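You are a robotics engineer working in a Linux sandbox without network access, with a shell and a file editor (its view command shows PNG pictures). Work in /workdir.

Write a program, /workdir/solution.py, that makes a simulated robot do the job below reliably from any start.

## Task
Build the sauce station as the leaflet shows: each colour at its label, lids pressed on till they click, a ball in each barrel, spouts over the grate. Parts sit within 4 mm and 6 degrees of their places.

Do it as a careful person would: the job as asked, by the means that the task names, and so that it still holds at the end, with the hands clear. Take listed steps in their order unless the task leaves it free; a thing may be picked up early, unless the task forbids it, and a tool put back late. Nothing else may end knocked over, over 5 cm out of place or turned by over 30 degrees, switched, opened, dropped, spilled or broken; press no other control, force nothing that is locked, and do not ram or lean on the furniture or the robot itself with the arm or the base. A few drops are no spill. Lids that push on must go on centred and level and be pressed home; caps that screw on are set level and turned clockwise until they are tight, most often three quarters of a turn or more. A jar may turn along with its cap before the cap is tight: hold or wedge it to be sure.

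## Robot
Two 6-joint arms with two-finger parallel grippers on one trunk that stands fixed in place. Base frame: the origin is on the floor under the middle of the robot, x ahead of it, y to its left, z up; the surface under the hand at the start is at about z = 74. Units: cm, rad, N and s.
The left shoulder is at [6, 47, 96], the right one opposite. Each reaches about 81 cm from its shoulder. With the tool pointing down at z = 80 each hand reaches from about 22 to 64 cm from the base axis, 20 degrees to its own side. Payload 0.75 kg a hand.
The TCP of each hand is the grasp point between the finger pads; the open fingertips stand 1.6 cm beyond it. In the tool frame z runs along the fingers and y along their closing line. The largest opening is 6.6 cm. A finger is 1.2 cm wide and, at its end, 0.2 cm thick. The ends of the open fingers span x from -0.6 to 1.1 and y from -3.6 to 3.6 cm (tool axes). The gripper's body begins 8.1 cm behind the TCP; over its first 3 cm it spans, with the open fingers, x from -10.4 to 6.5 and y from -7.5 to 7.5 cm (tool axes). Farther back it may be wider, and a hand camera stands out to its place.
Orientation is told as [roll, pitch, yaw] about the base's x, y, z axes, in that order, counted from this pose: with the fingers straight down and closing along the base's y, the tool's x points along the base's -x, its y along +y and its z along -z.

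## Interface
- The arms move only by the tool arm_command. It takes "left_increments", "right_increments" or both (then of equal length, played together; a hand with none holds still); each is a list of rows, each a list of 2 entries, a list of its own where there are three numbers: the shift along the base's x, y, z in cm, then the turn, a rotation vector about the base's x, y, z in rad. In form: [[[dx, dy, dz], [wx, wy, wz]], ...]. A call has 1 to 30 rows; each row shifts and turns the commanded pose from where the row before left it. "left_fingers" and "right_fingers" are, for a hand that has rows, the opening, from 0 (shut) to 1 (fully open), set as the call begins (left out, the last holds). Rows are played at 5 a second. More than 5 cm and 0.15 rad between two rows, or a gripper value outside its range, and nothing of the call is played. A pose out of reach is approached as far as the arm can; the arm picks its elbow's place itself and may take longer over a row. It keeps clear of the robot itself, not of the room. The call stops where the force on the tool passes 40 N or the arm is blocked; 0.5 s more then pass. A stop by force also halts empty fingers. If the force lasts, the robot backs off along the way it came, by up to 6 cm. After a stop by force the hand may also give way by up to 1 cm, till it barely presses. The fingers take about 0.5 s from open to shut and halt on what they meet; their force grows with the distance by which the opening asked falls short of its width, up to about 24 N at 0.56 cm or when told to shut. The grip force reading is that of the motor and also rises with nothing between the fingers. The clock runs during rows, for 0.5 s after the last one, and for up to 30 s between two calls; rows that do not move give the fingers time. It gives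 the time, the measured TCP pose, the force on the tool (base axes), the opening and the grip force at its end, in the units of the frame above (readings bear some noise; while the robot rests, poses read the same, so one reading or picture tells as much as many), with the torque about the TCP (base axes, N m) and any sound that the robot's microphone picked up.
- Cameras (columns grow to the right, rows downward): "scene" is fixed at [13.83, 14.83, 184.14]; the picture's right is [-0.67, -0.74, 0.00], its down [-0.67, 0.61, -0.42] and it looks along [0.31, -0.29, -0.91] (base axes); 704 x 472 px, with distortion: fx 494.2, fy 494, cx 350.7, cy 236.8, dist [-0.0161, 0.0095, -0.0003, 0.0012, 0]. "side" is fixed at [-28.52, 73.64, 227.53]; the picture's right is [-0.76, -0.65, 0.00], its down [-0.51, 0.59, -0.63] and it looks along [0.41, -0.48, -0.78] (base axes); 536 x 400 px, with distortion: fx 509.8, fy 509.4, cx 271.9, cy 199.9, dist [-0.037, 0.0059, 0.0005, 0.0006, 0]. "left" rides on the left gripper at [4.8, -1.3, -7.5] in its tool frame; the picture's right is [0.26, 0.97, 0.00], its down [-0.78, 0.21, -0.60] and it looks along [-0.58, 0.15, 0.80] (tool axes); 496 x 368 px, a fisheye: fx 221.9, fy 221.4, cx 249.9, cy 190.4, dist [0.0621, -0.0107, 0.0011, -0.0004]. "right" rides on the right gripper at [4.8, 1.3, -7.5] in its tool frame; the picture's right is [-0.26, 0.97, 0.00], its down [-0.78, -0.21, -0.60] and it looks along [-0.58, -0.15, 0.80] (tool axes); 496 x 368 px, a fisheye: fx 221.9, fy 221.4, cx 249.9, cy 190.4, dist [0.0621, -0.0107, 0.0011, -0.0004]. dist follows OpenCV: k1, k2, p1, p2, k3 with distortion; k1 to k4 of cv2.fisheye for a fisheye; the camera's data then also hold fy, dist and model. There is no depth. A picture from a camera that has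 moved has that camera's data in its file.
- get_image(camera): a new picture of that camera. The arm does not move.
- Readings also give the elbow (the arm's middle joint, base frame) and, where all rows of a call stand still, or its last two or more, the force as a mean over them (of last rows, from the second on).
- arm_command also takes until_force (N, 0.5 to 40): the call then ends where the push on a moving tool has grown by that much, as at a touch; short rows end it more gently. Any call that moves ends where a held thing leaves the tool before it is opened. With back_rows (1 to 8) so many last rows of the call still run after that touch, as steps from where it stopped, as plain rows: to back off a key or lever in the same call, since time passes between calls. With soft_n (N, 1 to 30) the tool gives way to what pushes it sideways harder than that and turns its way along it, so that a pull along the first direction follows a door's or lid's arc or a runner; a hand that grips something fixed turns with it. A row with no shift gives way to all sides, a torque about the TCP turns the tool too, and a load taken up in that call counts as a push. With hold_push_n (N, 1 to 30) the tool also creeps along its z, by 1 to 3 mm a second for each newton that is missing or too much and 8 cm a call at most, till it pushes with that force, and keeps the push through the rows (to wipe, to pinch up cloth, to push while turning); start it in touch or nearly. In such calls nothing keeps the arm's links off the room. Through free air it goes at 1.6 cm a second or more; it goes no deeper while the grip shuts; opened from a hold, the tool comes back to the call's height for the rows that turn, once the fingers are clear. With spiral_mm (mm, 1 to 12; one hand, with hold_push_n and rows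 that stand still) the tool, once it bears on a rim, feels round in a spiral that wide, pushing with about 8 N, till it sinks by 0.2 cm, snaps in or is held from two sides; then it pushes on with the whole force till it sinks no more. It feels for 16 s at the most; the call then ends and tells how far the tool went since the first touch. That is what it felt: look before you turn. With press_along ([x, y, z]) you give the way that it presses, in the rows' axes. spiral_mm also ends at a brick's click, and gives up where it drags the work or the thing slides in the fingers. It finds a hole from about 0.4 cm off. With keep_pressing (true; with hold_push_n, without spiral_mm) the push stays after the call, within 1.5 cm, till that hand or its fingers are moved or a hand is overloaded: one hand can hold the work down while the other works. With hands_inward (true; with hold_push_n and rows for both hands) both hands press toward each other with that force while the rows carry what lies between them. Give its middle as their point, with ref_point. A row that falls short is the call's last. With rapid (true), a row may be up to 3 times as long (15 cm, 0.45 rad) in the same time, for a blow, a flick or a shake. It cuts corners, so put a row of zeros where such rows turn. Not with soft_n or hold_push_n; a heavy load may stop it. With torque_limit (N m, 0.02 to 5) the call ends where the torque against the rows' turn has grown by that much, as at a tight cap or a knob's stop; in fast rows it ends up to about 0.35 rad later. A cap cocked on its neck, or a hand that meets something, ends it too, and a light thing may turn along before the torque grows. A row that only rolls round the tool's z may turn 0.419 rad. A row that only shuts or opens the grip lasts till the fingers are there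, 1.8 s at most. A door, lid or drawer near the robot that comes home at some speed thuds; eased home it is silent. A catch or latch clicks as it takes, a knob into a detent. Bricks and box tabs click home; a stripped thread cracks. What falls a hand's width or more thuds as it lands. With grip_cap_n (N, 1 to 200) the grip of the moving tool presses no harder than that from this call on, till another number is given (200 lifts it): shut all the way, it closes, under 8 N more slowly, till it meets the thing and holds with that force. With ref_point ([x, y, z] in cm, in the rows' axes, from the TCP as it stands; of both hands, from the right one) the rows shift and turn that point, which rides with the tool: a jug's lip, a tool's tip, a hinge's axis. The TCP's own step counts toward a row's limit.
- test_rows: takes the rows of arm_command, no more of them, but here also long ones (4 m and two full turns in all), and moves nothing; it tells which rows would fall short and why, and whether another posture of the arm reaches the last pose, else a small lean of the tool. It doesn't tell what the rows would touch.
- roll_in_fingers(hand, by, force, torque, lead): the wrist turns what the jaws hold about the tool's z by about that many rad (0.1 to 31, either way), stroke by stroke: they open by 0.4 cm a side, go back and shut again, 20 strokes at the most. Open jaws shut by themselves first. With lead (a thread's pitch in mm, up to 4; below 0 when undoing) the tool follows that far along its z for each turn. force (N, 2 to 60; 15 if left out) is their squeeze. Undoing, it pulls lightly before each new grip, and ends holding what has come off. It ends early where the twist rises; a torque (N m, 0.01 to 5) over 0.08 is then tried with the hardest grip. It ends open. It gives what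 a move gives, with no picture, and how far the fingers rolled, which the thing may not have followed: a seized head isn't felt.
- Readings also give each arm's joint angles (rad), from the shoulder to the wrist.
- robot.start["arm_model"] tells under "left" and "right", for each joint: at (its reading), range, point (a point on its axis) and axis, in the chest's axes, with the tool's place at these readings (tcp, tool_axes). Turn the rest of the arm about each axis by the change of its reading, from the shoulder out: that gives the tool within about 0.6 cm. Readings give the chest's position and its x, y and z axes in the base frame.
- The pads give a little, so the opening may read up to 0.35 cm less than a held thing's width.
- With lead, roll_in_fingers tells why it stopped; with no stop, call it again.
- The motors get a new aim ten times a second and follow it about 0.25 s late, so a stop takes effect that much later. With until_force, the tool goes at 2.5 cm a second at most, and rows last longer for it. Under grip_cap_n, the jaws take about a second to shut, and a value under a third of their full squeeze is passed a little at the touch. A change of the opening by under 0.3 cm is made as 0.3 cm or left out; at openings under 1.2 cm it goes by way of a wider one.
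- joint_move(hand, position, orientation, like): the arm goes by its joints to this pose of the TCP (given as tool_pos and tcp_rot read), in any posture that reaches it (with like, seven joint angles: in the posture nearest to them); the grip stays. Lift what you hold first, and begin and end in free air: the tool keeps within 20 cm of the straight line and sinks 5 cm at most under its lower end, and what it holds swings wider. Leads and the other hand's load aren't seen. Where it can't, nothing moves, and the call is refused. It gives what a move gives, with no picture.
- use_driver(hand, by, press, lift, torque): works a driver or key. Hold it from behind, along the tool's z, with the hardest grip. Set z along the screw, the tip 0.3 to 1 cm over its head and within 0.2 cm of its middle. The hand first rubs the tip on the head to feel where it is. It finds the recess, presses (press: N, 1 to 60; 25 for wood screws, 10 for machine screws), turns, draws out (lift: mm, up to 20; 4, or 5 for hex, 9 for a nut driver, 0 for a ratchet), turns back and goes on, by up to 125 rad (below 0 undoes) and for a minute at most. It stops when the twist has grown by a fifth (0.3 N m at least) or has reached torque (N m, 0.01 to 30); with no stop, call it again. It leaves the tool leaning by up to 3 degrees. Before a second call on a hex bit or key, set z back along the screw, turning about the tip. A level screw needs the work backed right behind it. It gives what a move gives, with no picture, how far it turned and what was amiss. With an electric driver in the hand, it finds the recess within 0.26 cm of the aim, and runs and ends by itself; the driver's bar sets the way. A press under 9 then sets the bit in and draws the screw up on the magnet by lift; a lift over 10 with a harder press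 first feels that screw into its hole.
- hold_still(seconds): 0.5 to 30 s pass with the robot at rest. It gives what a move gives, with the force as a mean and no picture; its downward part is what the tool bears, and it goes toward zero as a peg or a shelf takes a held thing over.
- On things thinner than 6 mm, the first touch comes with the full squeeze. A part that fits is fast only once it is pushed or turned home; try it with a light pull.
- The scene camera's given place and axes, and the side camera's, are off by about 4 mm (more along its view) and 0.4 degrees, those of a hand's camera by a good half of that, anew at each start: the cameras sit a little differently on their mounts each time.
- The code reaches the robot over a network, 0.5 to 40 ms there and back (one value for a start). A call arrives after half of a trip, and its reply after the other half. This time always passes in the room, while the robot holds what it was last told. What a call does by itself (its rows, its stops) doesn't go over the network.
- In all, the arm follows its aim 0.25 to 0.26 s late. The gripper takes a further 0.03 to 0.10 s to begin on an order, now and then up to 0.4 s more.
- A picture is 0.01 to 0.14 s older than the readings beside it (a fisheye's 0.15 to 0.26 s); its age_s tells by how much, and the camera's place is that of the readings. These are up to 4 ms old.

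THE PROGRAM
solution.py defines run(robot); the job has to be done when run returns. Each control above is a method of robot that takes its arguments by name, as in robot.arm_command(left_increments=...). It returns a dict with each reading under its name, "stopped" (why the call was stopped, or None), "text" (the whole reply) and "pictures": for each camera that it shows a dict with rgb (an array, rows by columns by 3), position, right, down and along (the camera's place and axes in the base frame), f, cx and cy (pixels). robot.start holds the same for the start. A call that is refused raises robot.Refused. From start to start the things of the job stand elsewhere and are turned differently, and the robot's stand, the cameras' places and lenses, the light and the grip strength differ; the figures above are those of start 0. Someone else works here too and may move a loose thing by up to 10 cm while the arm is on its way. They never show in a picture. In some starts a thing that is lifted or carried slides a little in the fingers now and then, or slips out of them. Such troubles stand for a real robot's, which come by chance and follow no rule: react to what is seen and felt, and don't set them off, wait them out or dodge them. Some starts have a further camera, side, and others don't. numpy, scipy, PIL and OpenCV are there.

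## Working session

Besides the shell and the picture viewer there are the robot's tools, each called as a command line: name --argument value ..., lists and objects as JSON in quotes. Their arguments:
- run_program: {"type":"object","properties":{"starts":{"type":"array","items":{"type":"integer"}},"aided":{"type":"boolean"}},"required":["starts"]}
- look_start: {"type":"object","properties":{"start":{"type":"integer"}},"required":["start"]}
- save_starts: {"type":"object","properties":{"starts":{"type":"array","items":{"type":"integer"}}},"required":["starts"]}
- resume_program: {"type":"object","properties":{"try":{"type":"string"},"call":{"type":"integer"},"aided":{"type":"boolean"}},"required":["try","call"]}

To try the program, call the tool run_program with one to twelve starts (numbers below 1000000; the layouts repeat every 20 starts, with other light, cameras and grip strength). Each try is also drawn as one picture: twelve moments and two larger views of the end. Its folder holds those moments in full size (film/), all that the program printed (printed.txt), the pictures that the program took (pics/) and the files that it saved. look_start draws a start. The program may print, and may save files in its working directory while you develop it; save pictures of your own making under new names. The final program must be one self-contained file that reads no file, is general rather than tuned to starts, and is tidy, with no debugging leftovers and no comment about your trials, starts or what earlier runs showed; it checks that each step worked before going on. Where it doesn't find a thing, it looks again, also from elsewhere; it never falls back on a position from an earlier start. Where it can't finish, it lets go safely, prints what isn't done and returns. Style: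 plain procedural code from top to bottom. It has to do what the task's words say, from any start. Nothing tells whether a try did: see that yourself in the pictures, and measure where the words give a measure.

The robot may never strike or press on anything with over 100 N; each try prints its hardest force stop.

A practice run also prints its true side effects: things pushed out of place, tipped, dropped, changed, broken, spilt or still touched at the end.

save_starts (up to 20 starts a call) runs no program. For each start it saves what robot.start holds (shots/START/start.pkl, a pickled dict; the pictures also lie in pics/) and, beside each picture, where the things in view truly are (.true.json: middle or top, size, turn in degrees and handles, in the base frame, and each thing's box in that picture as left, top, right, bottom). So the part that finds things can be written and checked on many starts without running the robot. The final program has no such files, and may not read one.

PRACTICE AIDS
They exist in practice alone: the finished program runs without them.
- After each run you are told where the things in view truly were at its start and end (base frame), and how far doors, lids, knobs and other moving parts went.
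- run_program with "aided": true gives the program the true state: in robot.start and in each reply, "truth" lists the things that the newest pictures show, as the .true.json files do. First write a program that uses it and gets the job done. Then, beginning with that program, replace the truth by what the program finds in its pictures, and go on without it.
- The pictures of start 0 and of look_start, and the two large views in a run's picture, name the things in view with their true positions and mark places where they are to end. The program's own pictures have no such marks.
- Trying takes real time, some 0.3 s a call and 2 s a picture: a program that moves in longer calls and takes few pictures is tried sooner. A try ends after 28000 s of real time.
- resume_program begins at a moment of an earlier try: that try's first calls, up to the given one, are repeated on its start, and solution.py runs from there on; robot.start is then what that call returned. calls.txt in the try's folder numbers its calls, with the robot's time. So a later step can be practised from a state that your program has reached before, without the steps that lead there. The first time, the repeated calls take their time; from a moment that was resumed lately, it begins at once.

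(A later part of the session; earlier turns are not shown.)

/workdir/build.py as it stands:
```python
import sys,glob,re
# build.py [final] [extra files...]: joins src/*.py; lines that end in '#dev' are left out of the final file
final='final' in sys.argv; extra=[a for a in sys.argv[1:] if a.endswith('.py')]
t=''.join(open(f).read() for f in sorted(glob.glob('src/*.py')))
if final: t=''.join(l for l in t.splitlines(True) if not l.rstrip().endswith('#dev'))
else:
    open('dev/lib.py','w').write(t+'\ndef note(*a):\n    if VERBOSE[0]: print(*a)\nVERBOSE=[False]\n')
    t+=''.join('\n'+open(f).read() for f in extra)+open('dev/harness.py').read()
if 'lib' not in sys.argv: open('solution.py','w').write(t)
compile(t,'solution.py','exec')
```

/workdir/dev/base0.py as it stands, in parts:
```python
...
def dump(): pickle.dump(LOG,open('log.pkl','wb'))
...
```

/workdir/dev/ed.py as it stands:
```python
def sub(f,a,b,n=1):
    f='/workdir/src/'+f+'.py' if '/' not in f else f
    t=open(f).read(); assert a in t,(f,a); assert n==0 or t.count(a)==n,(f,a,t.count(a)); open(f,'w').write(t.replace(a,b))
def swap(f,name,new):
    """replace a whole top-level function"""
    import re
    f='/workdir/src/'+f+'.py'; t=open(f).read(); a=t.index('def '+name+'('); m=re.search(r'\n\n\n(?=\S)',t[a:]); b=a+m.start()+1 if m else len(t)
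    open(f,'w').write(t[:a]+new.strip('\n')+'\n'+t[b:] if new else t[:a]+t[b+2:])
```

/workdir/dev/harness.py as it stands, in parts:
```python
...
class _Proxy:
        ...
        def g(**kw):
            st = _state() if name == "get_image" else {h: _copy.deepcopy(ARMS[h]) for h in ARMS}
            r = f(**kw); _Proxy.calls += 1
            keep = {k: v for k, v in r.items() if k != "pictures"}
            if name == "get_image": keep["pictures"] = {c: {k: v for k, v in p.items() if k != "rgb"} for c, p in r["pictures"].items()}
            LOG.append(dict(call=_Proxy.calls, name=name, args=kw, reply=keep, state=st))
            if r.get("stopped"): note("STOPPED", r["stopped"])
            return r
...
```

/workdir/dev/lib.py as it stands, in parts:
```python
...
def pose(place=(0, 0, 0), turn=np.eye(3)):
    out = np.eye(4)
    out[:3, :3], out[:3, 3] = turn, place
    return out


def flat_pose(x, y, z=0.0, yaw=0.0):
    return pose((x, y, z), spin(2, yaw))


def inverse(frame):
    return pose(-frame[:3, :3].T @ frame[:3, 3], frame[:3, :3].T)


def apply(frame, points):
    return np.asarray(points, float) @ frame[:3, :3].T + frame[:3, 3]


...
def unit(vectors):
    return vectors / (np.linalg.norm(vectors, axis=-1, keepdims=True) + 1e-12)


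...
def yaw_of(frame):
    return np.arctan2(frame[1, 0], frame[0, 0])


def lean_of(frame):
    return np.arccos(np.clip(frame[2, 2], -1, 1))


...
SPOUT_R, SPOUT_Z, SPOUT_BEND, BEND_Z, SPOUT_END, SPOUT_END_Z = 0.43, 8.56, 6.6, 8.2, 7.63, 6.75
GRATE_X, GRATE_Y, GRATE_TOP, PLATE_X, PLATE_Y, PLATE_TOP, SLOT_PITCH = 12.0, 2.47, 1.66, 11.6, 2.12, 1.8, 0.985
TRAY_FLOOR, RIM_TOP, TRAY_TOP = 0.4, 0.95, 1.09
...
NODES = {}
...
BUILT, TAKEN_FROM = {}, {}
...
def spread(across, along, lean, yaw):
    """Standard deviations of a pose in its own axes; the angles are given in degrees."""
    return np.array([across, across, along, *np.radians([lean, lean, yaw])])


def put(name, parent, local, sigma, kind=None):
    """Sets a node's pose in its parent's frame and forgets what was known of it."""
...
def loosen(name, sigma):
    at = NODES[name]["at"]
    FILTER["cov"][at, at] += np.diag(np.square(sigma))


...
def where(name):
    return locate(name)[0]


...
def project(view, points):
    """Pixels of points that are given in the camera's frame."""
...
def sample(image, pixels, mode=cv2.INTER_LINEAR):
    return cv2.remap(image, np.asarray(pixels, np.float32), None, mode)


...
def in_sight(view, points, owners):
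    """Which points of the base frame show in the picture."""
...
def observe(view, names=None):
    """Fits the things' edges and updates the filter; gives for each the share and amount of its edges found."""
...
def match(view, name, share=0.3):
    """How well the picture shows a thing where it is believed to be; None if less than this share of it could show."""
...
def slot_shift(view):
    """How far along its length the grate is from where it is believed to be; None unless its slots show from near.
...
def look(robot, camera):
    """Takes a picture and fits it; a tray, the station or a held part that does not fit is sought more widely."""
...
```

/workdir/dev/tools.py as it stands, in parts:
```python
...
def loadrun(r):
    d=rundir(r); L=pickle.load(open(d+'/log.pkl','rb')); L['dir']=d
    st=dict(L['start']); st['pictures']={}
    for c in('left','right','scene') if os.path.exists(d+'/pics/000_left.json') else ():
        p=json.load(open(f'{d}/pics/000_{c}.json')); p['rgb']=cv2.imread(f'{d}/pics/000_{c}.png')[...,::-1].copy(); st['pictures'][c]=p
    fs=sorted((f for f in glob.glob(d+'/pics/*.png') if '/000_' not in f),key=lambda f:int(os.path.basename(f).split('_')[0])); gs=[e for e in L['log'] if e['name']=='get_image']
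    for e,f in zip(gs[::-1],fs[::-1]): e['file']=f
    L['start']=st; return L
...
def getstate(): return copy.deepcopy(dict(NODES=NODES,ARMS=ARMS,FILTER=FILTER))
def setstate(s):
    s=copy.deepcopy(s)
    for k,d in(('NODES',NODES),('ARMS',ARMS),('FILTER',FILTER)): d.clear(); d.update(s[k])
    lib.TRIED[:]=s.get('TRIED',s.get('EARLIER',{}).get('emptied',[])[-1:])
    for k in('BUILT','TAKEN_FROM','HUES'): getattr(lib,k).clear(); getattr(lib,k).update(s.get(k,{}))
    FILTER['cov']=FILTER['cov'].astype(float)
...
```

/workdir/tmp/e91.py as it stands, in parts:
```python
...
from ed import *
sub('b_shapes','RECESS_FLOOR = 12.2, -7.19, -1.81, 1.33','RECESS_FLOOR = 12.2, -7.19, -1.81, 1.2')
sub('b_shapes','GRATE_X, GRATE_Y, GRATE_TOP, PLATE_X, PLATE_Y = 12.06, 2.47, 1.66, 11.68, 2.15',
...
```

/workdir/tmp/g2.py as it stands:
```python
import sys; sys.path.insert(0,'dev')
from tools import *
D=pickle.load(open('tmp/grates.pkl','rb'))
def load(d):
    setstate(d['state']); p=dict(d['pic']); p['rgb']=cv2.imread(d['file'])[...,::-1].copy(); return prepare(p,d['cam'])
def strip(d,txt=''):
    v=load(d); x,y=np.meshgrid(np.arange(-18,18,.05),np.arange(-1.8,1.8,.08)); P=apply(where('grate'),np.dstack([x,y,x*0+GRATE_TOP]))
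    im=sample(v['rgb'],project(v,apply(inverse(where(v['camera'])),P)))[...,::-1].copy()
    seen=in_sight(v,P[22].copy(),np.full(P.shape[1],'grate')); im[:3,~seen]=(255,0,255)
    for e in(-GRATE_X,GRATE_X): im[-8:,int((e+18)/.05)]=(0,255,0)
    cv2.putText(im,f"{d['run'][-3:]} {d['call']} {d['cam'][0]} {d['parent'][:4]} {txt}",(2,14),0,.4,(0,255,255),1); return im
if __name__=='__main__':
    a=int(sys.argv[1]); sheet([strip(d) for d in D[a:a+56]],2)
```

```bash
cd /workdir && ./py - <<'EOF'
import sys; sys.path.insert(0,'dev')
from ed import *
sub('b_shapes','= 12.0, 2.47, 1.66, 11.6, 2.12, 1.8, 0.985','= 12.06, 2.48, 1.62, 11.56, 2.12, 1.8, 0.985')
EOF
python build.py lib; cat > tmp/g10.py <<'EOF'
import sys; sys.path.insert(0,'dev'); sys.path.insert(0,'tmp')
from tools import *
# replay the check after placing: set_seated, then the two looks, with the new model
for d in sorted(glob.glob('runs/02[0234]_start*')):
    L=loadrun(d); G=[e for e in L['log'] if e['name']=='get_image']
    K=[i for i,e in enumerate(G) if e['state']['NODES'].get('grate',{}).get('parent')=='station']
    if not K: continue
    tr=None
    for e in G:
        tt=e['reply'].get('truth',[]); s=[t for t in tt if 'station' in t['name']]; g=[t for t in tt if 'grate' in t['name']]
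        if s and g: tr=apply(inverse(flat_pose(*s[0]['centre'][:2],74,np.radians(s[0]['yaw']))),g[0]['centre'])
    e=G[K[0]]; setstate(e['state']); BUILT.clear(); NODES['grate']['pose'][2,3]=lib.RECESS_FLOOR; out=[]
    class R:
        def get_image(s,camera):
            p=dict(s.e['reply']['pictures'][camera]); p['rgb']=cv2.imread(s.e['file'])[...,::-1].copy(); return {'pictures':{camera:p}}
    r=R()
    for e in G[K[0]:K[0]+2]:
        r.e=e; v=look(r,e['args']['camera']); p=NODES['grate']['pose']; out.append(f"{e['args']['camera'][0]} {p[:3,3]} {np.degrees(lean_of(p)):.1f} m{match(v,'grate') or 0:.2f} s{lib.slot_shift(v) is not None:d}")
    print(d[-3:],' | '.join(out),'' if tr is None else tr)
EOF
./py tmp/g10.py
```

```text
161 l [ 0.04 -4.62  1.26] 0.2 m0.68 s0 | r [-0.76 -4.64  1.3 ] 0.2 m0.76 s1 [-0.75 -4.67  2.4 ]
163 l [-0.08 -4.63  1.22] 0.5 m0.89 s0 | r [-0.11 -4.67  1.18] 0.5 m0.88 s1 
166 l [-0.04 -4.69  1.25] 0.2 m0.82 s0 | r [ 0.04 -4.72  1.27] 0.3 m0.84 s1 
171 l [ 0.06 -4.46  1.34] 0.9 m0.78 s0 | r [-0.03 -4.48  1.36] 0.9 m0.62 s1 
160 l [-0.02 -4.67  1.27] 0.2 m0.81 s0 | r [ 0.02 -4.72  1.28] 0.2 m0.77 s1 [-0.08 -4.6   2.1 ]
162 l [-0.03 -4.53  1.12] 0.3 m0.69 s0 | r [-5.76 -4.64  1.13] 1.5 m0.66 s1 
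164 l [-0.04 -4.67  1.24] 0.5 m0.87 s0 | r [-0.14 -4.67  1.27] 0.7 m0.88 s1 
167 l [-0.05 -4.59  1.31] 0.7 m0.84 s0 | r [-0.02 -4.67  1.18] 0.5 m0.83 s1 [-0.03 -4.64  2.1 ]
168 l [ 0.02 -4.52  1.41] 0.6 m0.84 s0 | r [ 0.12 -4.49  1.47] 0.8 m0.71 s1 
169 l [-0.01 -4.59  1.31] 0.2 m0.88 s0 | r [-0.05 -4.65  1.24] 0.2 m0.79 s1 
173 l [-0.01 -4.71  1.26] 0.8 m0.86 s0 | r [-0.08 -4.69  1.31] 0.8 m0.82 s1 [-0.01 -4.73  2.1 ]
175 l [-0.09 -4.73  1.25] 0.1 m0.87 s0 | r [-0.08 -4.72  1.22] 0.2 m0.78 s1 [-0.08 -4.62  2.1 ]
200 l [-0.01 -4.69  1.21] 0.3 m0.87 s0 | r [ 0.02 -4.7   1.15] 0.2 m0.84 s1 
201 l [-0.03 -4.71  1.31] 0.1 m0.75 s0 | r [ 0.14 -4.7   1.3 ] 0.3 m0.84 s1 
203 l [-0.07 -4.65  1.21] 0.2 m0.83 s0 | r [-0.12 -4.68  1.2 ] 0.2 m0.89 s1 
205 l [ 0.05 -4.74  1.3 ] 0.3 m0.89 s0 | r [ 0.06 -4.74  1.28] 0.4 m0.86 s1 
206 l [-0.05 -4.66  1.25] 0.2 m0.82 s0 | r [ 0.01 -4.7   1.24] 0.3 m0.83 s1 
210 l [ 0.02 -4.64  1.43] 0.1 m0.76 s0 | r [-0.5  -4.6   1.37] 0.4 m0.72 s1 
211 l [ 0.06 -4.68  1.23] 0.4 m0.77 s0 | r [-0.08 -4.67  1.23] 0.3 m0.77 s1 
212 l [-0.05 -4.75  1.31] 0.3 m0.87 s0 | r [ 0.06 -4.74  1.32] 0.2 m0.80 s1 
214 l [-0.08 -4.75  1.24] 0.5 m0.89 s0 | r [-0.16 -4.71  1.3 ] 0.8 m0.85 s1 
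216 l [ 0.03 -4.7   1.36] 0.8 m0.86 s0 | r [ 0.97 -4.7   1.31] 0.2 m0.76 s1 
217 l [-0.07 -4.53  1.29] 0.8 m0.78 s0 | r [-0.08 -4.61  1.18] 0.8 m0.77 s1 
219 l [-0.04 -4.7   1.21] 0.3 m0.87 s0 | r [-0.14 -4.71  1.21] 0.6 m0.78 s1 
223 l [-0.09 -4.61  1.28] 0.4 m0.88 s0 | r [-0.14 -4.68  1.2 ] 0.4 m0.82 s1 
225 l [-0.05 -4.69  1.16] 0.4 m0.82 s0 | r [-0.04 -4.72  1.22] 0.3 m0.80 s1 
```

```bash
cd /workdir && cat > tmp/g11.py <<'EOF'
import sys; sys.path.insert(0,'dev'); sys.path.insert(0,'tmp')
from g2 import *
D2=[]
for d in D:
    if d['cam']!='right' or '162' in d['run']: continue
    v=load(d); n=NODES['grate']; BUILT.clear()
    if lib.slot_shift(v) is None: continue
    if n['parent']=='station':
        p=n['pose']; put('grate','station',flat_pose(-.4 if '210' in d['run'] else 0,p[1,3],lib.RECESS_FLOOR,yaw_of(p)),spread(.1,.1,.5,1))
    elif n['parent']=='right': loosen('grate',spread(.05,.1,.5,.5))
    for k in range(2):
        s=lib.slot_shift(v); s-=round(s+(-.2 if n['parent']=='right' else 0)); n['pose']=n['pose']@pose((s,0,0))
        if not k: observe(v)
    D2.append(dict(d,state=getstate()))
pickle.dump(D2,open('tmp/grates2.pkl','wb')); print(len(D2))
EOF
./py tmp/g11.py; cat > tmp/g12.py <<'EOF'
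import sys; sys.path.insert(0,'dev'); sys.path.insert(0,'tmp')
from g2 import *
D2=pickle.load(open('tmp/grates2.pkl','rb'))
along = np.arange(-22, 22, 0.1)
def lanes(view):
    L = [np.c_[SLOT_PITCH * along, 0 * along, 0 * along] + (0, y, PLATE_TOP) for y in (-1.85, 1.85, -1, -0.5, 0, 0.5, 1)]
    points = apply(where("grate"), L)
    pixels = project(view, apply(inverse(where(view["camera"])), points))
    scale = abs((np.gradient(pixels[4], along, axis=0) * unit(pixels[1] - pixels[0])[:, ::-1]) @ (1, -1))
    seen = in_sight(view, np.vstack(points[:2]), np.full(2 * len(along), "grate")).reshape(2, -1).all(0)
    return np.log(sample(view["image"], pixels).mean(2) + 1), seen, scale
if __name__=='__main__':
  P=[lanes(load(d)) for d in D2]; pickle.dump(P,open('tmp/lanes.pkl','wb'))
  w=np.exp(2j*np.pi*along); ix=[220+10*k for k in range(8,16)]
  for nm in('absdiff','linear','dip'):
    T=[]
    for g,seen,sc in P:
        c,m=g[2:].mean(0),g[:2].mean(0); rp=lambda p:np.convolve(np.gradient(p)*w,np.ones(10),'same')
        if nm=='absdiff': dep=abs(rp(c))-abs(rp(m))
        elif nm=='linear': dep=abs(rp(c-m))
        else:
            p=c-m; dep=np.minimum(np.roll(p,5),np.roll(p,-5))-p; dep=np.max([np.roll(dep,k) for k in(-1,0,1)],0)
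        k=np.arange(0,440,10); cl=k[seen[k]&(sc[k]>12)&(abs(along[k])<11.2)]
        T.append(dep[ix]/np.median(dep[cl]))
    print(nm); print(np.percentile(T,(0,2,10,50,90,98,100),axis=0))
  print(np.percentile([sc[ix] for g,s,sc in P],(0,10,50,100),axis=0))
EOF
./py tmp/g12.py
```

```text
139
absdiff
[[ 0.46  0.39  0.34  0.15 -0.18 -0.36 -0.16 -0.17]
 [ 0.49  0.45  0.4   0.28 -0.13 -0.1  -0.08 -0.13]
 [ 0.68  0.62  0.49  0.42 -0.07 -0.03 -0.05 -0.03]
 [ 0.86  0.77  0.65  0.6  -0.02 -0.   -0.   -0.  ]
 [ 1.13  1.07  0.9   0.91  0.01  0.05  0.02  0.02]
 [ 1.28  1.22  1.13  1.08  0.06  0.11  0.07  0.05]
 [ 1.44  1.31  1.19  1.16  0.22  0.25  0.12  0.08]]
linear
[[0.46 0.37 0.33 0.2  0.   0.   0.   0.  ]
 [0.48 0.42 0.36 0.31 0.01 0.   0.   0.  ]
 [0.64 0.59 0.46 0.43 0.02 0.01 0.01 0.  ]
 [0.8  0.73 0.61 0.6  0.04 0.02 0.02 0.01]
 [1.02 0.97 0.83 0.83 0.11 0.11 0.09 0.06]
 [1.16 1.14 1.04 1.03 0.23 0.21 0.21 0.14]
 [1.2  1.18 1.1  1.09 0.41 0.33 0.25 0.18]]
dip
[[ 0.49  0.39  0.26  0.15 -0.24 -0.39 -0.52 -0.31]
 [ 0.5   0.41  0.36  0.32 -0.15 -0.18 -0.18 -0.19]
 [ 0.66  0.58  0.49  0.44 -0.08 -0.09 -0.06 -0.08]
 [ 0.89  0.79  0.64  0.61 -0.01 -0.01 -0.   -0.01]
 [ 1.25  1.25  0.9   0.91  0.04  0.02  0.02  0.01]
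 [ 1.39  1.35  1.22  1.24  0.16  0.1   0.08  0.03]
 [ 1.66  1.52  1.34  1.42  0.31  0.13  0.26  0.13]]
[[ 8.03  7.25  6.56  5.96  5.43  4.96  4.55  4.18]
 [ 9.31  8.78  8.04  7.32  6.69  6.13  5.62  5.16]
 [10.23  9.33  8.52  7.75  7.09  6.45  5.9   5.39]
 [11.13 10.2   9.34  8.62  8.05  7.52  7.02  6.59]]
```

```bash
cd /workdir && ls && wc -l src/*.py && ls runs | tail -20
```

```text
build.py
dev
pics
py
runs
shots
solution.py
src
start0
tmp
   145 src/a_geometry.py
   147 src/b_shapes.py
   116 src/c_state.py
   306 src/d_vision.py
   153 src/e_motion.py
   443 src/f_search.py
   222 src/g_plan.py
   179 src/h_slide.py
   589 src/i_job.py
  2300 total
023_start212
023_start214
023_start216
023_start217
023_start219
024_start223
024_start225
025_start240
025_start241
025_start242
025_start244
025_start245
025_start246
025_start247
025_start248
025_start249
025_start253
025_start255
025_start258
026_start242
```

```bash
cd /workdir && cat src/f_search.py
```

```text
# ---------------------------------------------------------------- finding things

COLOURS = {"brown": (0.2, 0.1), "yellow": (0.13, 0.3), "red": (0.5, -0.03)}
STANDING = {"station": spread(0.4, 0, 0, 2), "jar tray": spread(0.4, 0, 0, 2), "pump tray": spread(0.4, 0, 0, 2),
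            "grate": spread(0.3, 0.03, 0.1, 1.5), "jar": spread(0.3, 0.03, 0.2, 0), "lid": spread(0.3, 0.03, 0.3, 0),
            "barrel": spread(0.2, 0.03, 1.5, 0), "ball": spread(0.2, 0.05, 0, 0), "spring": spread(0.2, 0.04, 0.3, 15),
            "plunger": spread(0.2, 0.05, 2, 4)}
LEAST_MATCH = {"station": 0.4, "jar tray": 0.4, "pump tray": 0.35, "grate": 0.36, "jar": 0.42, "lid": 0.42,
               "barrel": 0.4, "ball": 0.28, "spring": 0.3, "plunger": 0.4}
# How a part that has fallen over may lie, flat or propped up: the slope of its axis and its turn about that axis.
LYING = {"jar": [(0, 0)], "barrel": [(0.063, 0), (0.42, 0)], "spring": [(0, 0), (0, np.pi)],
         "plunger": [(0.14, 0.165), (0.14, np.pi - 0.165), (0.5, 0.5), (0.5, np.pi - 0.5)]}
FURNITURE = ("station", "jar tray", "pump tray")
YAW_STEPS = {"station": np.arange(0, 360, 8), "jar tray": np.arange(-120, -59, 5), "pump tray": np.arange(-120, -59, 5),
             "grate": np.arange(0, 180, 6), "plunger": np.arange(0, 360, 15), "spring": np.arange(0, 360, 90)}


def distance_to(kind, points):
    """How far points, given in a shape's frame, lie outside its solids."""
    distance = np.full(points.shape[:-1], 99.0)
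    for low, high in SHAPES[kind]["boxes"]:
        out = np.maximum(low - points, points - high)
        distance = np.minimum(distance, np.linalg.norm(np.maximum(out, 0), axis=-1) + np.minimum(out.max(-1), 0))
    for x, y, r, low, high in SHAPES[kind]["cylinders"]:
        wide = np.hypot(points[..., 0] - x, points[..., 1] - y) - r
        tall = np.maximum(low - points[..., 2], points[..., 2] - high)
        outside = np.hypot(np.maximum(wide, 0), np.maximum(tall, 0))
        distance = np.minimum(distance, outside + np.minimum(np.maximum(wide, tall), 0))
    return distance


def middle_of(kind):
    return SHAPES[kind]["edges"][:, :3].mean(0)


def lies(frame):
    return lean_of(frame) > 0.8


def resting_spread(kind, frame):
    """How well the pose of a thing that has just been found is known; of a lying part the x axis is about upright."""
    return spread(0.4, 0.5, 5, 10 * (kind in YAW_STEPS)) * (0.2, 1, 1, 1, 0.4, 1) if lies(frame) else STANDING[kind]


def lying_poses(kind):
    """The poses of a part on its side, with its middle over the origin."""
    edges, poses = SHAPES[kind]["edges"], []
    for azimuth, (slope, roll) in product(AROUND, LYING.get(kind, [])):
        turn = spin(2, azimuth) @ spin(1, np.pi / 2 - slope) @ spin(2, roll)
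        poses.append(pose((*-turn[:2] @ middle_of(kind), (edges[:, 6] - edges[:, :3] @ turn[2]).max()), turn))
    return poses


def ground(places):
    """The height of the table, tray or station under each place."""
    heights = np.zeros(len(places))
    for name, low, high, height in (
            ("jar tray", (-JAR_TRAY_X, JAR_TRAY_NEAR), (JAR_TRAY_X, JAR_TRAY_FAR), TRAY_FLOOR),
            ("pump tray", (PUMP_TRAY_LEFT, PUMP_TRAY_NEAR), (PUMP_TRAY_RIGHT, PUMP_TRAY_FAR), TRAY_FLOOR),
            ("station", (-APRON_X, APRON_FRONT), (APRON_X, BLOCK_FRONT), APRON_TOP),
            ("station", (-BLOCK_X, BLOCK_FRONT), (BLOCK_X, BLOCK_BACK), BLOCK_TOP)):
        local = apply(inverse(where(name)), np.c_[places[:, :2], heights])[:, :2]
        heights[((local > low) & (local < high)).all(1)] = height
    return heights + where("table")[2, 3]


def resting_poses(name, centre, reach, step, fallen):
    """Poses in which a thing may stand round a place, or lie if it has fallen, clear of the other things."""
    kind = NODES[name]["kind"]
    grid = np.dstack(np.meshgrid(*[np.arange(-reach, reach + step, step)] * 2)).reshape(-1, 2)
    places = grid[np.linalg.norm(grid, axis=1) <= reach] + centre[:2]
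    part = kind in GRIPS
    places = np.c_[places, ground(places) if part else np.full(len(places), where("table")[2, 3])]
    for other in things() if part else ():
        if other != name and NODES[other]["kind"] in GRIPS and NODES[other]["sure"]:
            middles = apply(inverse(where(other)), places + (0, 0, middle_of(kind)[2]))
            places = places[distance_to(NODES[other]["kind"], middles) > 0.5]
    poses = [flat_pose(0, 0, 0, yaw) for yaw in np.radians(YAW_STEPS.get(kind, [0]))] + (lying_poses(kind) if fallen else [])
    frames = np.repeat(poses, len(places), 0)
    frames[:, :3, 3] += np.tile(places, (len(poses), 1))
    return frames


def new_edges(view, name):
    """The fixed camera's view with only the edges that are new since this step began, or lie where a grip was tried."""
    change, slope = (np.hypot(*np.linalg.norm(np.gradient(image, axis=(0, 1)), axis=3))
                     for image in (view["image"] - EARLIER["image"], view["image"]))
    kept = view["usable"] * ((change > 0.6 * slope) & (change > 3 * np.median(change)))
    for frame in TRIED:
        local = inverse(where(view["camera"])) @ frame
        pixels = project(view, apply(local, outline(NODES[name]["kind"], inverse(local)[:3, 3])[0]))
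        cv2.polylines(kept, pixels.astype(np.int32)[:, None], True, 1, 5)
    return unexplained(dict(view, kept=kept), name)


def rate_poses(view, name, frames, blur):
    """For many poses of a thing in the base frame: how much of its edges the picture shows."""
    camera = where(view["camera"])
    eyes = np.einsum("nji,nj->ni", frames[:, :3, :3], camera[:3, 3] - frames[:, :3, 3])
    _, sides = np.unique(np.round(unit(eyes) * 5) @ (1, 20, 400), return_inverse=True)
    scores = np.zeros(len(frames))
    for side in range(sides.max() + 1):
        eye = eyes[sides == side].mean(0)
        points, tangents, _ = own_outline(name, eye)
        if NODES[name]["kind"] == "barrel":
            # Seen from the side its rims crowd together, and count for less.
            share = np.clip(1.8 * abs(unit(eye - (0, 0, FLANGE_LOW))[2]), 0.3, 1)
            tangents = tangents * np.where(tangents[:, 2:] != 0, 1, share)
        skip, local = 1 + len(points) // 90, inverse(camera) @ frames[sides == side]
        scores[sides == side] = rate(layer(view, name), points[::skip], tangents[::skip] * skip, local, blur)
    return np.where((frames[:, :3, 3] - camera[:3, 3]) @ camera[:3, 2] < 3, -1, scores)


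def second_opinion(view, name, frames):
    """What the fixed camera's new edges add to a hand camera's match of a dropped part in these poses."""
    if name not in CHANGES or view["camera"] == "scene camera":
        return np.zeros(len(frames))
    return rate_poses(CHANGES[name], name, frames, 2.5) - 0.15


def discount(frames):
    """What counts against poses that are propped up, or in which a grip has already been tried."""
    tries = sum((np.linalg.norm(frames[..., :3, 3] - tried[:3, 3], axis=-1) < 2) & (frames[..., :3, 2] @ tried[:3, 2] > 0.9)
                for tried in TRIED)
    return 0.08 * (tries + (abs(frames[..., 2, 2] - 0.5) < 0.22))


def scan(view, name, frames, blur, count):
    """The most promising of many poses, at least a little apart."""
    scores, best = rate_poses(view, name, frames, blur) + second_opinion(view, name, frames) - discount(frames), []
    while len(best) < count and scores.max() > 0.05:
        best.append(frames[scores.argmax()])
        scores[(np.linalg.norm(frames[:, :3, 3] - best[-1][:3, 3], axis=1) < 1.3)
               & (np.einsum("nij,ij->n", frames[:, :3, :3], best[-1][:3, :3]) > 2.7)] = -1
    return best


def match(view, name, share=0.3):
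    """How well the picture shows a thing where it is believed to be; None if less than this share of it could show."""
    edges = visible_edges(view, [name]).get(name)
    frame = relative(view, name)[0]
    if edges is None or len(edges[0]) < share * min(200, len(own_outline(name, inverse(frame)[:3, 3])[0])):
        return None
    return float(rate(layer(view, name), *edges[:2], frame[None], 1.3)[0] + second_opinion(view, name, where(name)[None])[0])


def slotted(view):
    """Whether the grate's slots show; its outline alone is much like that of the empty recess."""
    along = np.arange(-11.5, 11.5, 0.1)
    points = apply(where("grate"), np.c_[along, 0 * along, np.full(len(along), PLATE_TOP)])
    seen = in_sight(view, points, np.full(len(points), "grate"))
    if seen.sum() < 60:
        return False
    grey = sample(view["image"], project(view, apply(inverse(where(view["camera"])), points[seen]))[None])[0].mean(1)
    waves = np.convolve(np.diff(grey) * np.exp(2j * np.pi * along[seen][1:]), np.ones(30) / 30, "valid")
    note("slots", np.median(abs(waves)))  #dev
    return np.median(abs(waves)) > 1.5


def slot_shift(view):
    """How far along its length the grate is from where it is believed to be; None unless its slots show from near.

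    The slots' phase gives the fraction of a pitch, and the ends of their row give the whole pitches."""
    along = np.arange(-22, 22, 0.1)
    lanes = [np.c_[SLOT_PITCH * along, 0 * along, 0 * along] + (0, y, PLATE_TOP) for y in (-1.9, 1.9, -1, -0.5, 0, 0.5, 1)]
    points = apply(where("grate"), lanes)
    pixels = project(view, apply(inverse(where(view["camera"])), points))
    scale = abs((np.gradient(pixels[4], along, axis=0) * unit(pixels[1] - pixels[0])[:, ::-1]) @ (1, -1))
    seen = in_sight(view, np.vstack(points[:2]), np.full(2 * len(along), "grate")).reshape(2, -1).all(0) & (scale > 4)
    seen, grey = np.convolve(seen, np.ones(11), "same") > 10, np.log(sample(view["image"], pixels).mean(2) + 1)
    ripple, beside = (np.convolve(np.gradient(lane.mean(0)) * np.exp(2j * np.pi * along), np.ones(10), "same")
                      for lane in (grey[2:], grey[:2]))
    depth = abs(ripple) - abs(beside)
    clear = seen & (scale > 12) & (depth > 0.3)
    if clear.sum() < 40:
        return None
    shifts = np.angle((np.exp(1j * np.angle(ripple)) * scale ** 2)[clear].sum() / 1j) / (2 * np.pi) + np.arange(-10, 11)
    votes = seen * (np.clip(depth / np.median(depth[clear]) / 0.25, 0, 2) - 1)
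    return SLOT_PITCH * shifts[((abs(along - shifts[:, None]) < 11.5) @ votes - 1.5 * abs(shifts)).argmax()]


def follow_slots(view):
    """Puts the grate where its slots say, as its outline fits almost as well when it is slid along itself."""
    for _ in range(3):
        shift = slot_shift(view) if "grate" in things() and ("grate", 1) not in BUILT else None
        if shift is None:
            return
        note("slot shift", view["camera"], shift)  #dev
        NODES["grate"]["pose"] = NODES["grate"]["pose"] @ pose((shift, 0, 0))
        if abs(shift) < 0.3:
            return
        loosen("grate", spread(0.1, 0.05, 0.5, 0.5) * min(abs(shift), 3) * (0, 1, 1, 1, 1, 1))
        view["report"].update(observe(view, ["grate"]))


def pale_disc(view, name):
    """Whether a loose ball's place shows a pale spot whose hue differs from all round it."""
    middle, hues = apply(relative(view, name)[0], (0, 0, BALL_R)), layer(view, name)["image"]
    rim = ring(view["f"] * BALL_R / np.linalg.norm(middle), 0, 16)[None, :, :2]
    inside, outside = (project(view, middle) + share * rim for share in (0.55, 1.6))
    own = sample(hues, inside)[0].mean(0)
    return (np.percentile(np.linalg.norm(sample(hues, outside)[0] - own, axis=1), 25) > 14 and np.linalg.norm(own) < 110
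            and sample(view["image"], inside).mean() > 0.88 * np.median(sample(view["image"], outside).mean(2)))


def flanged(view, name):
    """Whether a lying barrel has its flange at the end where it is believed to be; only a near picture can deny it."""
    frame = relative(view, name)[0]
    points, tangents, _ = own_outline(name, inverse(frame)[:3, 3])
    rim, shifts = np.hypot(*points[:, :2].T) > FLANGE_R - 0.1, product((-0.3, 0, 0.3), (-0.3, 0, 0.3), np.arange(-1, 1.01, 0.1))
    score = rate(view, points[rim], tangents[rim], np.array([frame @ pose(shift) for shift in shifts]), 1.3).max()
    if np.linalg.norm(apply(frame, (0, 0, FLANGE_LOW))) < 19: note("flange", np.linalg.norm(apply(frame, (0, 0, FLANGE_LOW))), score)  #dev
    return np.linalg.norm(apply(frame, (0, 0, FLANGE_LOW))) > 19 or score > 0.25


def genuine(view, name):
    """A further test for the parts that their outline alone does not give away."""
    kind = NODES[name]["kind"]
    if kind == "barrel" and lies(where(name)):
        return flanged(view, name)
    return slotted(view) if kind == "grate" else pale_disc(view, name) if kind == "ball" else True


def shows(view, name, margin=0.0):
    return (match(view, name) or 0) > LEAST_MATCH[NODES[name]["kind"]] + margin and genuine(view, name)


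def swing(name, degrees):
    """Allows for a turn of a held part about the place where it is held."""
    node = NODES[name]
    turns = np.eye(3)[:3 if node["kind"] in YAW_STEPS else 0 if node["kind"] == "ball" else 2]
    steps = np.c_[np.cross((0, 0, grip_of(name)[0]), turns), turns] * np.radians(degrees)
    FILTER["cov"][node["at"], node["at"]] += steps.T @ steps


def slip(name, share):
    """Allows that a held part has slid between the fingers and turned about their closing line."""
    node = NODES[name]
    across, closing, along = node["pose"][:3, :3]
    steps = share * np.array([np.r_[0.4 * across, 0, 0, 0], np.r_[0.5 * along, 0, 0, 0],
                              0.14 * np.r_[np.cross((0, 0, grip_of(name)[0]), closing), closing]])
    FILTER["cov"][node["at"], node["at"]] += steps.T @ steps


def unsettle(name, share=1.0):
    """Allows that a thing has been pushed."""
    if name in FURNITURE:
        loosen(name, share * spread(1.0, 0, 0, 4))
    elif NODES[name]["parent"] in HANDS:
        loosen(name, share * spread(0.1, 0.1, 0, 7 * (NODES[name]["kind"] in YAW_STEPS)))
        swing(name, share * 2)
        slip(name, share)
    else:
        loosen(name, share * spread(0.35, 0.45, 0, 0))
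        swing(name, share * 7)


def turn_to_fit(view, name):
    """Tries every turn of a standing spring or plunger about its own axis; a spout has to be of its head's colour."""
    kind, edges = NODES[name]["kind"], visible_edges(view, [name]).get(name)
    keep = edges and edges[2] >= (6 if kind == "plunger" else 0)
    if edges is None or keep.sum() < 20:
        return False
    turns = np.array([flat_pose(0, 0, 0, yaw) for yaw in np.radians(np.arange(0, 360, 3))])
    frames = relative(view, name)[0] @ turns
    scores = rate(view, edges[0][keep], edges[1][keep], frames, 1.5)
    needed = max(scores[[-1, 0, 1]].max() + 0.15, 0.35)
    if kind == "plunger" and name in HUES:
        spout = np.linspace((0, -2.5, SPOUT_Z), (0, -SPOUT_BEND, BEND_Z), 9)
        seen = chroma(sample(view["rgb"], project(view, np.array([apply(frame, spout) for frame in frames]))))
        off = np.median(np.linalg.norm(seen - np.median(HUES[name], 0), axis=2), axis=1)
        scores *= off < min(off[0] + 0.03, 0.1)
    if scores.max() < needed:
        return False
    note("turned", name, scores.argmax() * 3, needed, scores.max())  #dev
    put(name, NODES[name]["parent"], NODES[name]["pose"] @ turns[scores.argmax()], resting_spread(kind, where(name)))
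    return True


def photograph(robot, camera):
    return prepare(robot.get_image(camera=camera)["pictures"][camera], camera)


def look(robot, camera):
    """Takes a picture and fits it; a tray, the station or a held part that does not fit is sought more widely."""
    view = photograph(robot, camera)
    for name in FURNITURE:
        unsettle(name, 0.02)
    before, view["report"] = snapshot(), observe(view)
    eye = where(view["camera"])[:3, 3]
    near = [name for name in FURNITURE if np.linalg.norm(apply(where(name), middle_of(name)) - eye) < 36]
    near += [name for name in in_hand() if NODES[name]["kind"] != "ball" and (
        NODES[name]["parent"] == camera or NODES[name]["kind"] != "spring" and np.linalg.norm(where(name)[:3, 3] - eye) < 30)]
    scores = {name: match(view, name) for name in near}
    astray = [name for name, score in scores.items() if score is not None and score < LEAST_MATCH[NODES[name]["kind"]]]
    if astray:
        plain = snapshot()
        restore(before)
        for name in astray:
            unsettle(name)
        report = observe(view)
        gain = sum((match(view, name) or 0) - score for name, score in scores.items() if score is not None)
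        note("astray", camera, {name: round(scores[name], 2) for name in astray}, gain)  #dev
        if gain > 0.12 and any(shows(view, name) for name in astray):
            view["report"] = report
        else:
            restore(plain)
    follow_slots(view)
    note_hues(view)
    return view


def unexplained(view, name):
    """The view without the edges that the other things account for."""
    kept = view["kept"].copy()
    known = [other for other in things() if other != name and (NODES[other]["sure"] or other in FURNITURE)]
    for other, (points, tangents, _) in visible_edges(view, known).items():
        ends = [project(view, apply(relative(view, other)[0], points + side * tangents)) for side in (-0.5, 0.5)]
        cv2.polylines(kept, np.stack(ends, 1).round().astype(np.int32), False, 0, 2)
    return with_edges(dict(view, kept=kept), view["image"])


def has_room(name):
    """Whether a thing keeps out of the parts that are known to be where they are believed, and a spring out of the sockets."""
    solids = SHAPES[NODES[name]["kind"]]["cylinders"].reshape(-1, 5) if name not in FURNITURE else np.zeros((0, 5))
    core = apply(where(name), np.c_[solids[:, :2], solids[:, 3:].mean(1)])
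    others = [other for other in things() if other != name and NODES[other]["kind"] in GRIPS and NODES[other]["sure"]]
    return all((distance_to(NODES[other]["kind"], apply(inverse(where(other)), core)) > 0.5 * solids[:, 2]).all()
               for other in others + ["pump tray"] * (NODES[name]["kind"] == "spring"))


def search(view, name, centre, reach, needed, fallen=False):
    """Looks for a thing round a place, and moves it there in the filter if it is found."""
    node, kind = NODES[name], NODES[name]["kind"]
    before = dict(node)
    view = unexplained(view, name) if kind in LYING else view
    scale = view["f"] / np.linalg.norm(where(view["camera"])[:3, 3] - centre)
    step = max(0.45, 4.0 / scale) * (1 if kind in GRIPS else 1.5)
    frames = resting_poses(name, centre, reach, step, fallen)
    results = [(match(view, name) or 0, where(name))] if node["sure"] and fallen else []
    node.update(parent=None, lost=False)
    for frame in scan(view, name, frames, 2.5 if step * scale < 6 else 4, 24 if fallen else 10):
        node["pose"] = frame
        sigma = resting_spread(kind, frame) * [step / 0.5, step / 0.5, 1, 1, 1, 2]
        for blurs in ((2.5, 2.5, 1.5), (1.5, 1.3)):
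            edges = visible_edges(view, [name]).get(name)
            if edges:
                change = best_step(layer(view, name), *edges[:2], relative(view, name)[0], np.diag(sigma ** 2), blurs)
                node["pose"] = node["pose"] @ nudges(change[None])[0]
            sigma = sigma / 2
        results.append(((match(view, name, 0.55) or 0) * genuine(view, name) * has_room(name), node["pose"]))
    node.update(before)
    toll = 0.02 if kind in GRIPS and not fallen else 0.005
    score, frame = max(results, default=(0, None), key=lambda result: (
        result[0] > needed, result[0] - discount(result[1]) - toll * np.linalg.norm(result[1][:3, 3] - centre)))
    note("search", name, view["camera"], np.array(sorted([r[0] for r in results])[::-1][:4]), None if frame is None else frame[:3, 3])  #dev
    if score > needed:
        if kind == "grate" and frame[:3, 0] @ where(name)[:3, 0] < 0:
            frame = frame @ flat_pose(0, 0, 0, np.pi)
        if name not in TAKEN_FROM:
            HUES.pop(name, None)
        put(name, "table", inverse(where("table")) @ frame, resting_spread(kind, frame))
        node["sure"] = True
    return score > needed


def is_loose(name):
    """Whether a thing is a part that is neither held nor built in."""
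    return NODES[name]["kind"] in GRIPS and not any(rides_on(name, carrier) for carrier in HANDS + ("station",))


def review(view):
    """Checks the loose parts that a near picture should show, and looks round for those of which it shows nothing."""
    eye, missing, changed = where(view["camera"])[:3, 3], [], []
    for name in filter(is_loose, things()):
        if np.linalg.norm(where(name)[:3, 3] - eye) < 45 and match(view, name) is not None:
            if NODES[name]["kind"] in ("spring", "plunger") and turn_to_fit(view, name):
                changed.append(name)
            if shows(view, name):
                NODES[name]["sure"] = True
            elif (match(view, name) or 0) < (0.17 if NODES[name]["sure"] else 0.3):
                note("missing", name, match(view, name))  #dev
                NODES[name]["sure"] = False
                missing.append(name)
    changed += [name for name in missing if search(view, name, where(name)[:3, 3], 12, LEAST_MATCH[NODES[name]["kind"]] + 0.1)]
    if changed:
        view["report"].update(observe(view, sorted(set(changed))))
        note_hues(view)


def chroma(rgb):
    """Redness and yellowness."""
    return -np.diff(rgb.astype(float)) / (rgb.sum(-1, keepdims=True) + 15)


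def hue(view, name, points):
    """The chroma of those points of a thing that show; None if too few do."""
    points = apply(where(name), points)
    points = points[in_sight(view, points, np.full(len(points), name))]
    if len(points) < 5:
        return None
    return chroma(np.median(sample(view["rgb"], project(view, apply(inverse(where(view["camera"])), points))[None])[0], 0))


def note_hues(view):
    """Collects the colours of the jars, lids, plungers and labels that the picture shows."""
    for name, (found, _) in view["report"].items():
        kind, eye = NODES[name]["kind"], inverse(relative(view, name)[0])[:3, 3]
        spots = {}
        if kind == "jar":
            spots[name] = [(*(JAR_R * spin(2, angle) @ unit(eye * (1, 1, 0)))[:2], z)
                           for angle in (-0.6, 0, 0.6) for z in (7, 7.7, 8.4, 9.1)]
        elif kind in ("lid", "plunger"):
            spots[name] = ring(2.05, LID_TOP, 16)[:, :3] if kind == "lid" else ring(0.9, HEAD_TOP, 12)[:, :3]
        elif kind == "station" and unit(eye)[1] < -0.25:
            spots = {f"label {i}": [((i - 1) * HOLE_PITCH + x, BLOCK_FRONT, z)
                                    for x in np.linspace(-2.6, 2.6, 6) for z in (4.1, 5.4)] for i in range(3)}
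        for key, points in spots.items():
            seen = hue(view, name, points) if found > 0.55 and name not in TAKEN_FROM else None
            if seen is not None:
                HUES.setdefault(key, []).append(seen)


def by_colour(kind):
    """Which of three things has which colour, with allowance for the cameras' cast."""
    def misfit(names):
        off = np.array([np.median(HUES[name], 0) - usual for name, usual in zip(names, COLOURS.values()) if name in HUES])
        return ((off - 0.7 * off.mean(0)) ** 2).sum() if len(off) else 0
    return dict(zip(COLOURS, min(permutations(f"{kind} {i}" for i in range(3)), key=misfit)))


def lay_out_kit():
    """The first guess for each part is the place that its tray has for it."""
    for i, side in enumerate((-1, 0, 1)):
        for kind, tray, x, y, lift in (
                ("ball", "jar tray", side * SEAT_PITCH, 0, 0.07), ("lid", "jar tray", side * 8.7, 8.8, 0),
                ("jar", "jar tray", side * 8.7, 19, 0), ("spring", "pump tray", 0.3 + side * 6.4, -7.5, 0),
                ("barrel", "pump tray", side * SOCKET_PITCH, 0, 0),
                ("plunger", "pump tray", side * SOCKET_PITCH, ROD_SOCKET_Y, 0)):
            put(f"{kind} {i}", tray, flat_pose(x, y, TRAY_FLOOR + lift), STANDING[kind], kind)
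    put("grate", "pump tray", flat_pose(13.9, 3, TRAY_FLOOR, np.pi / 2), STANDING["grate"], "grate")
```

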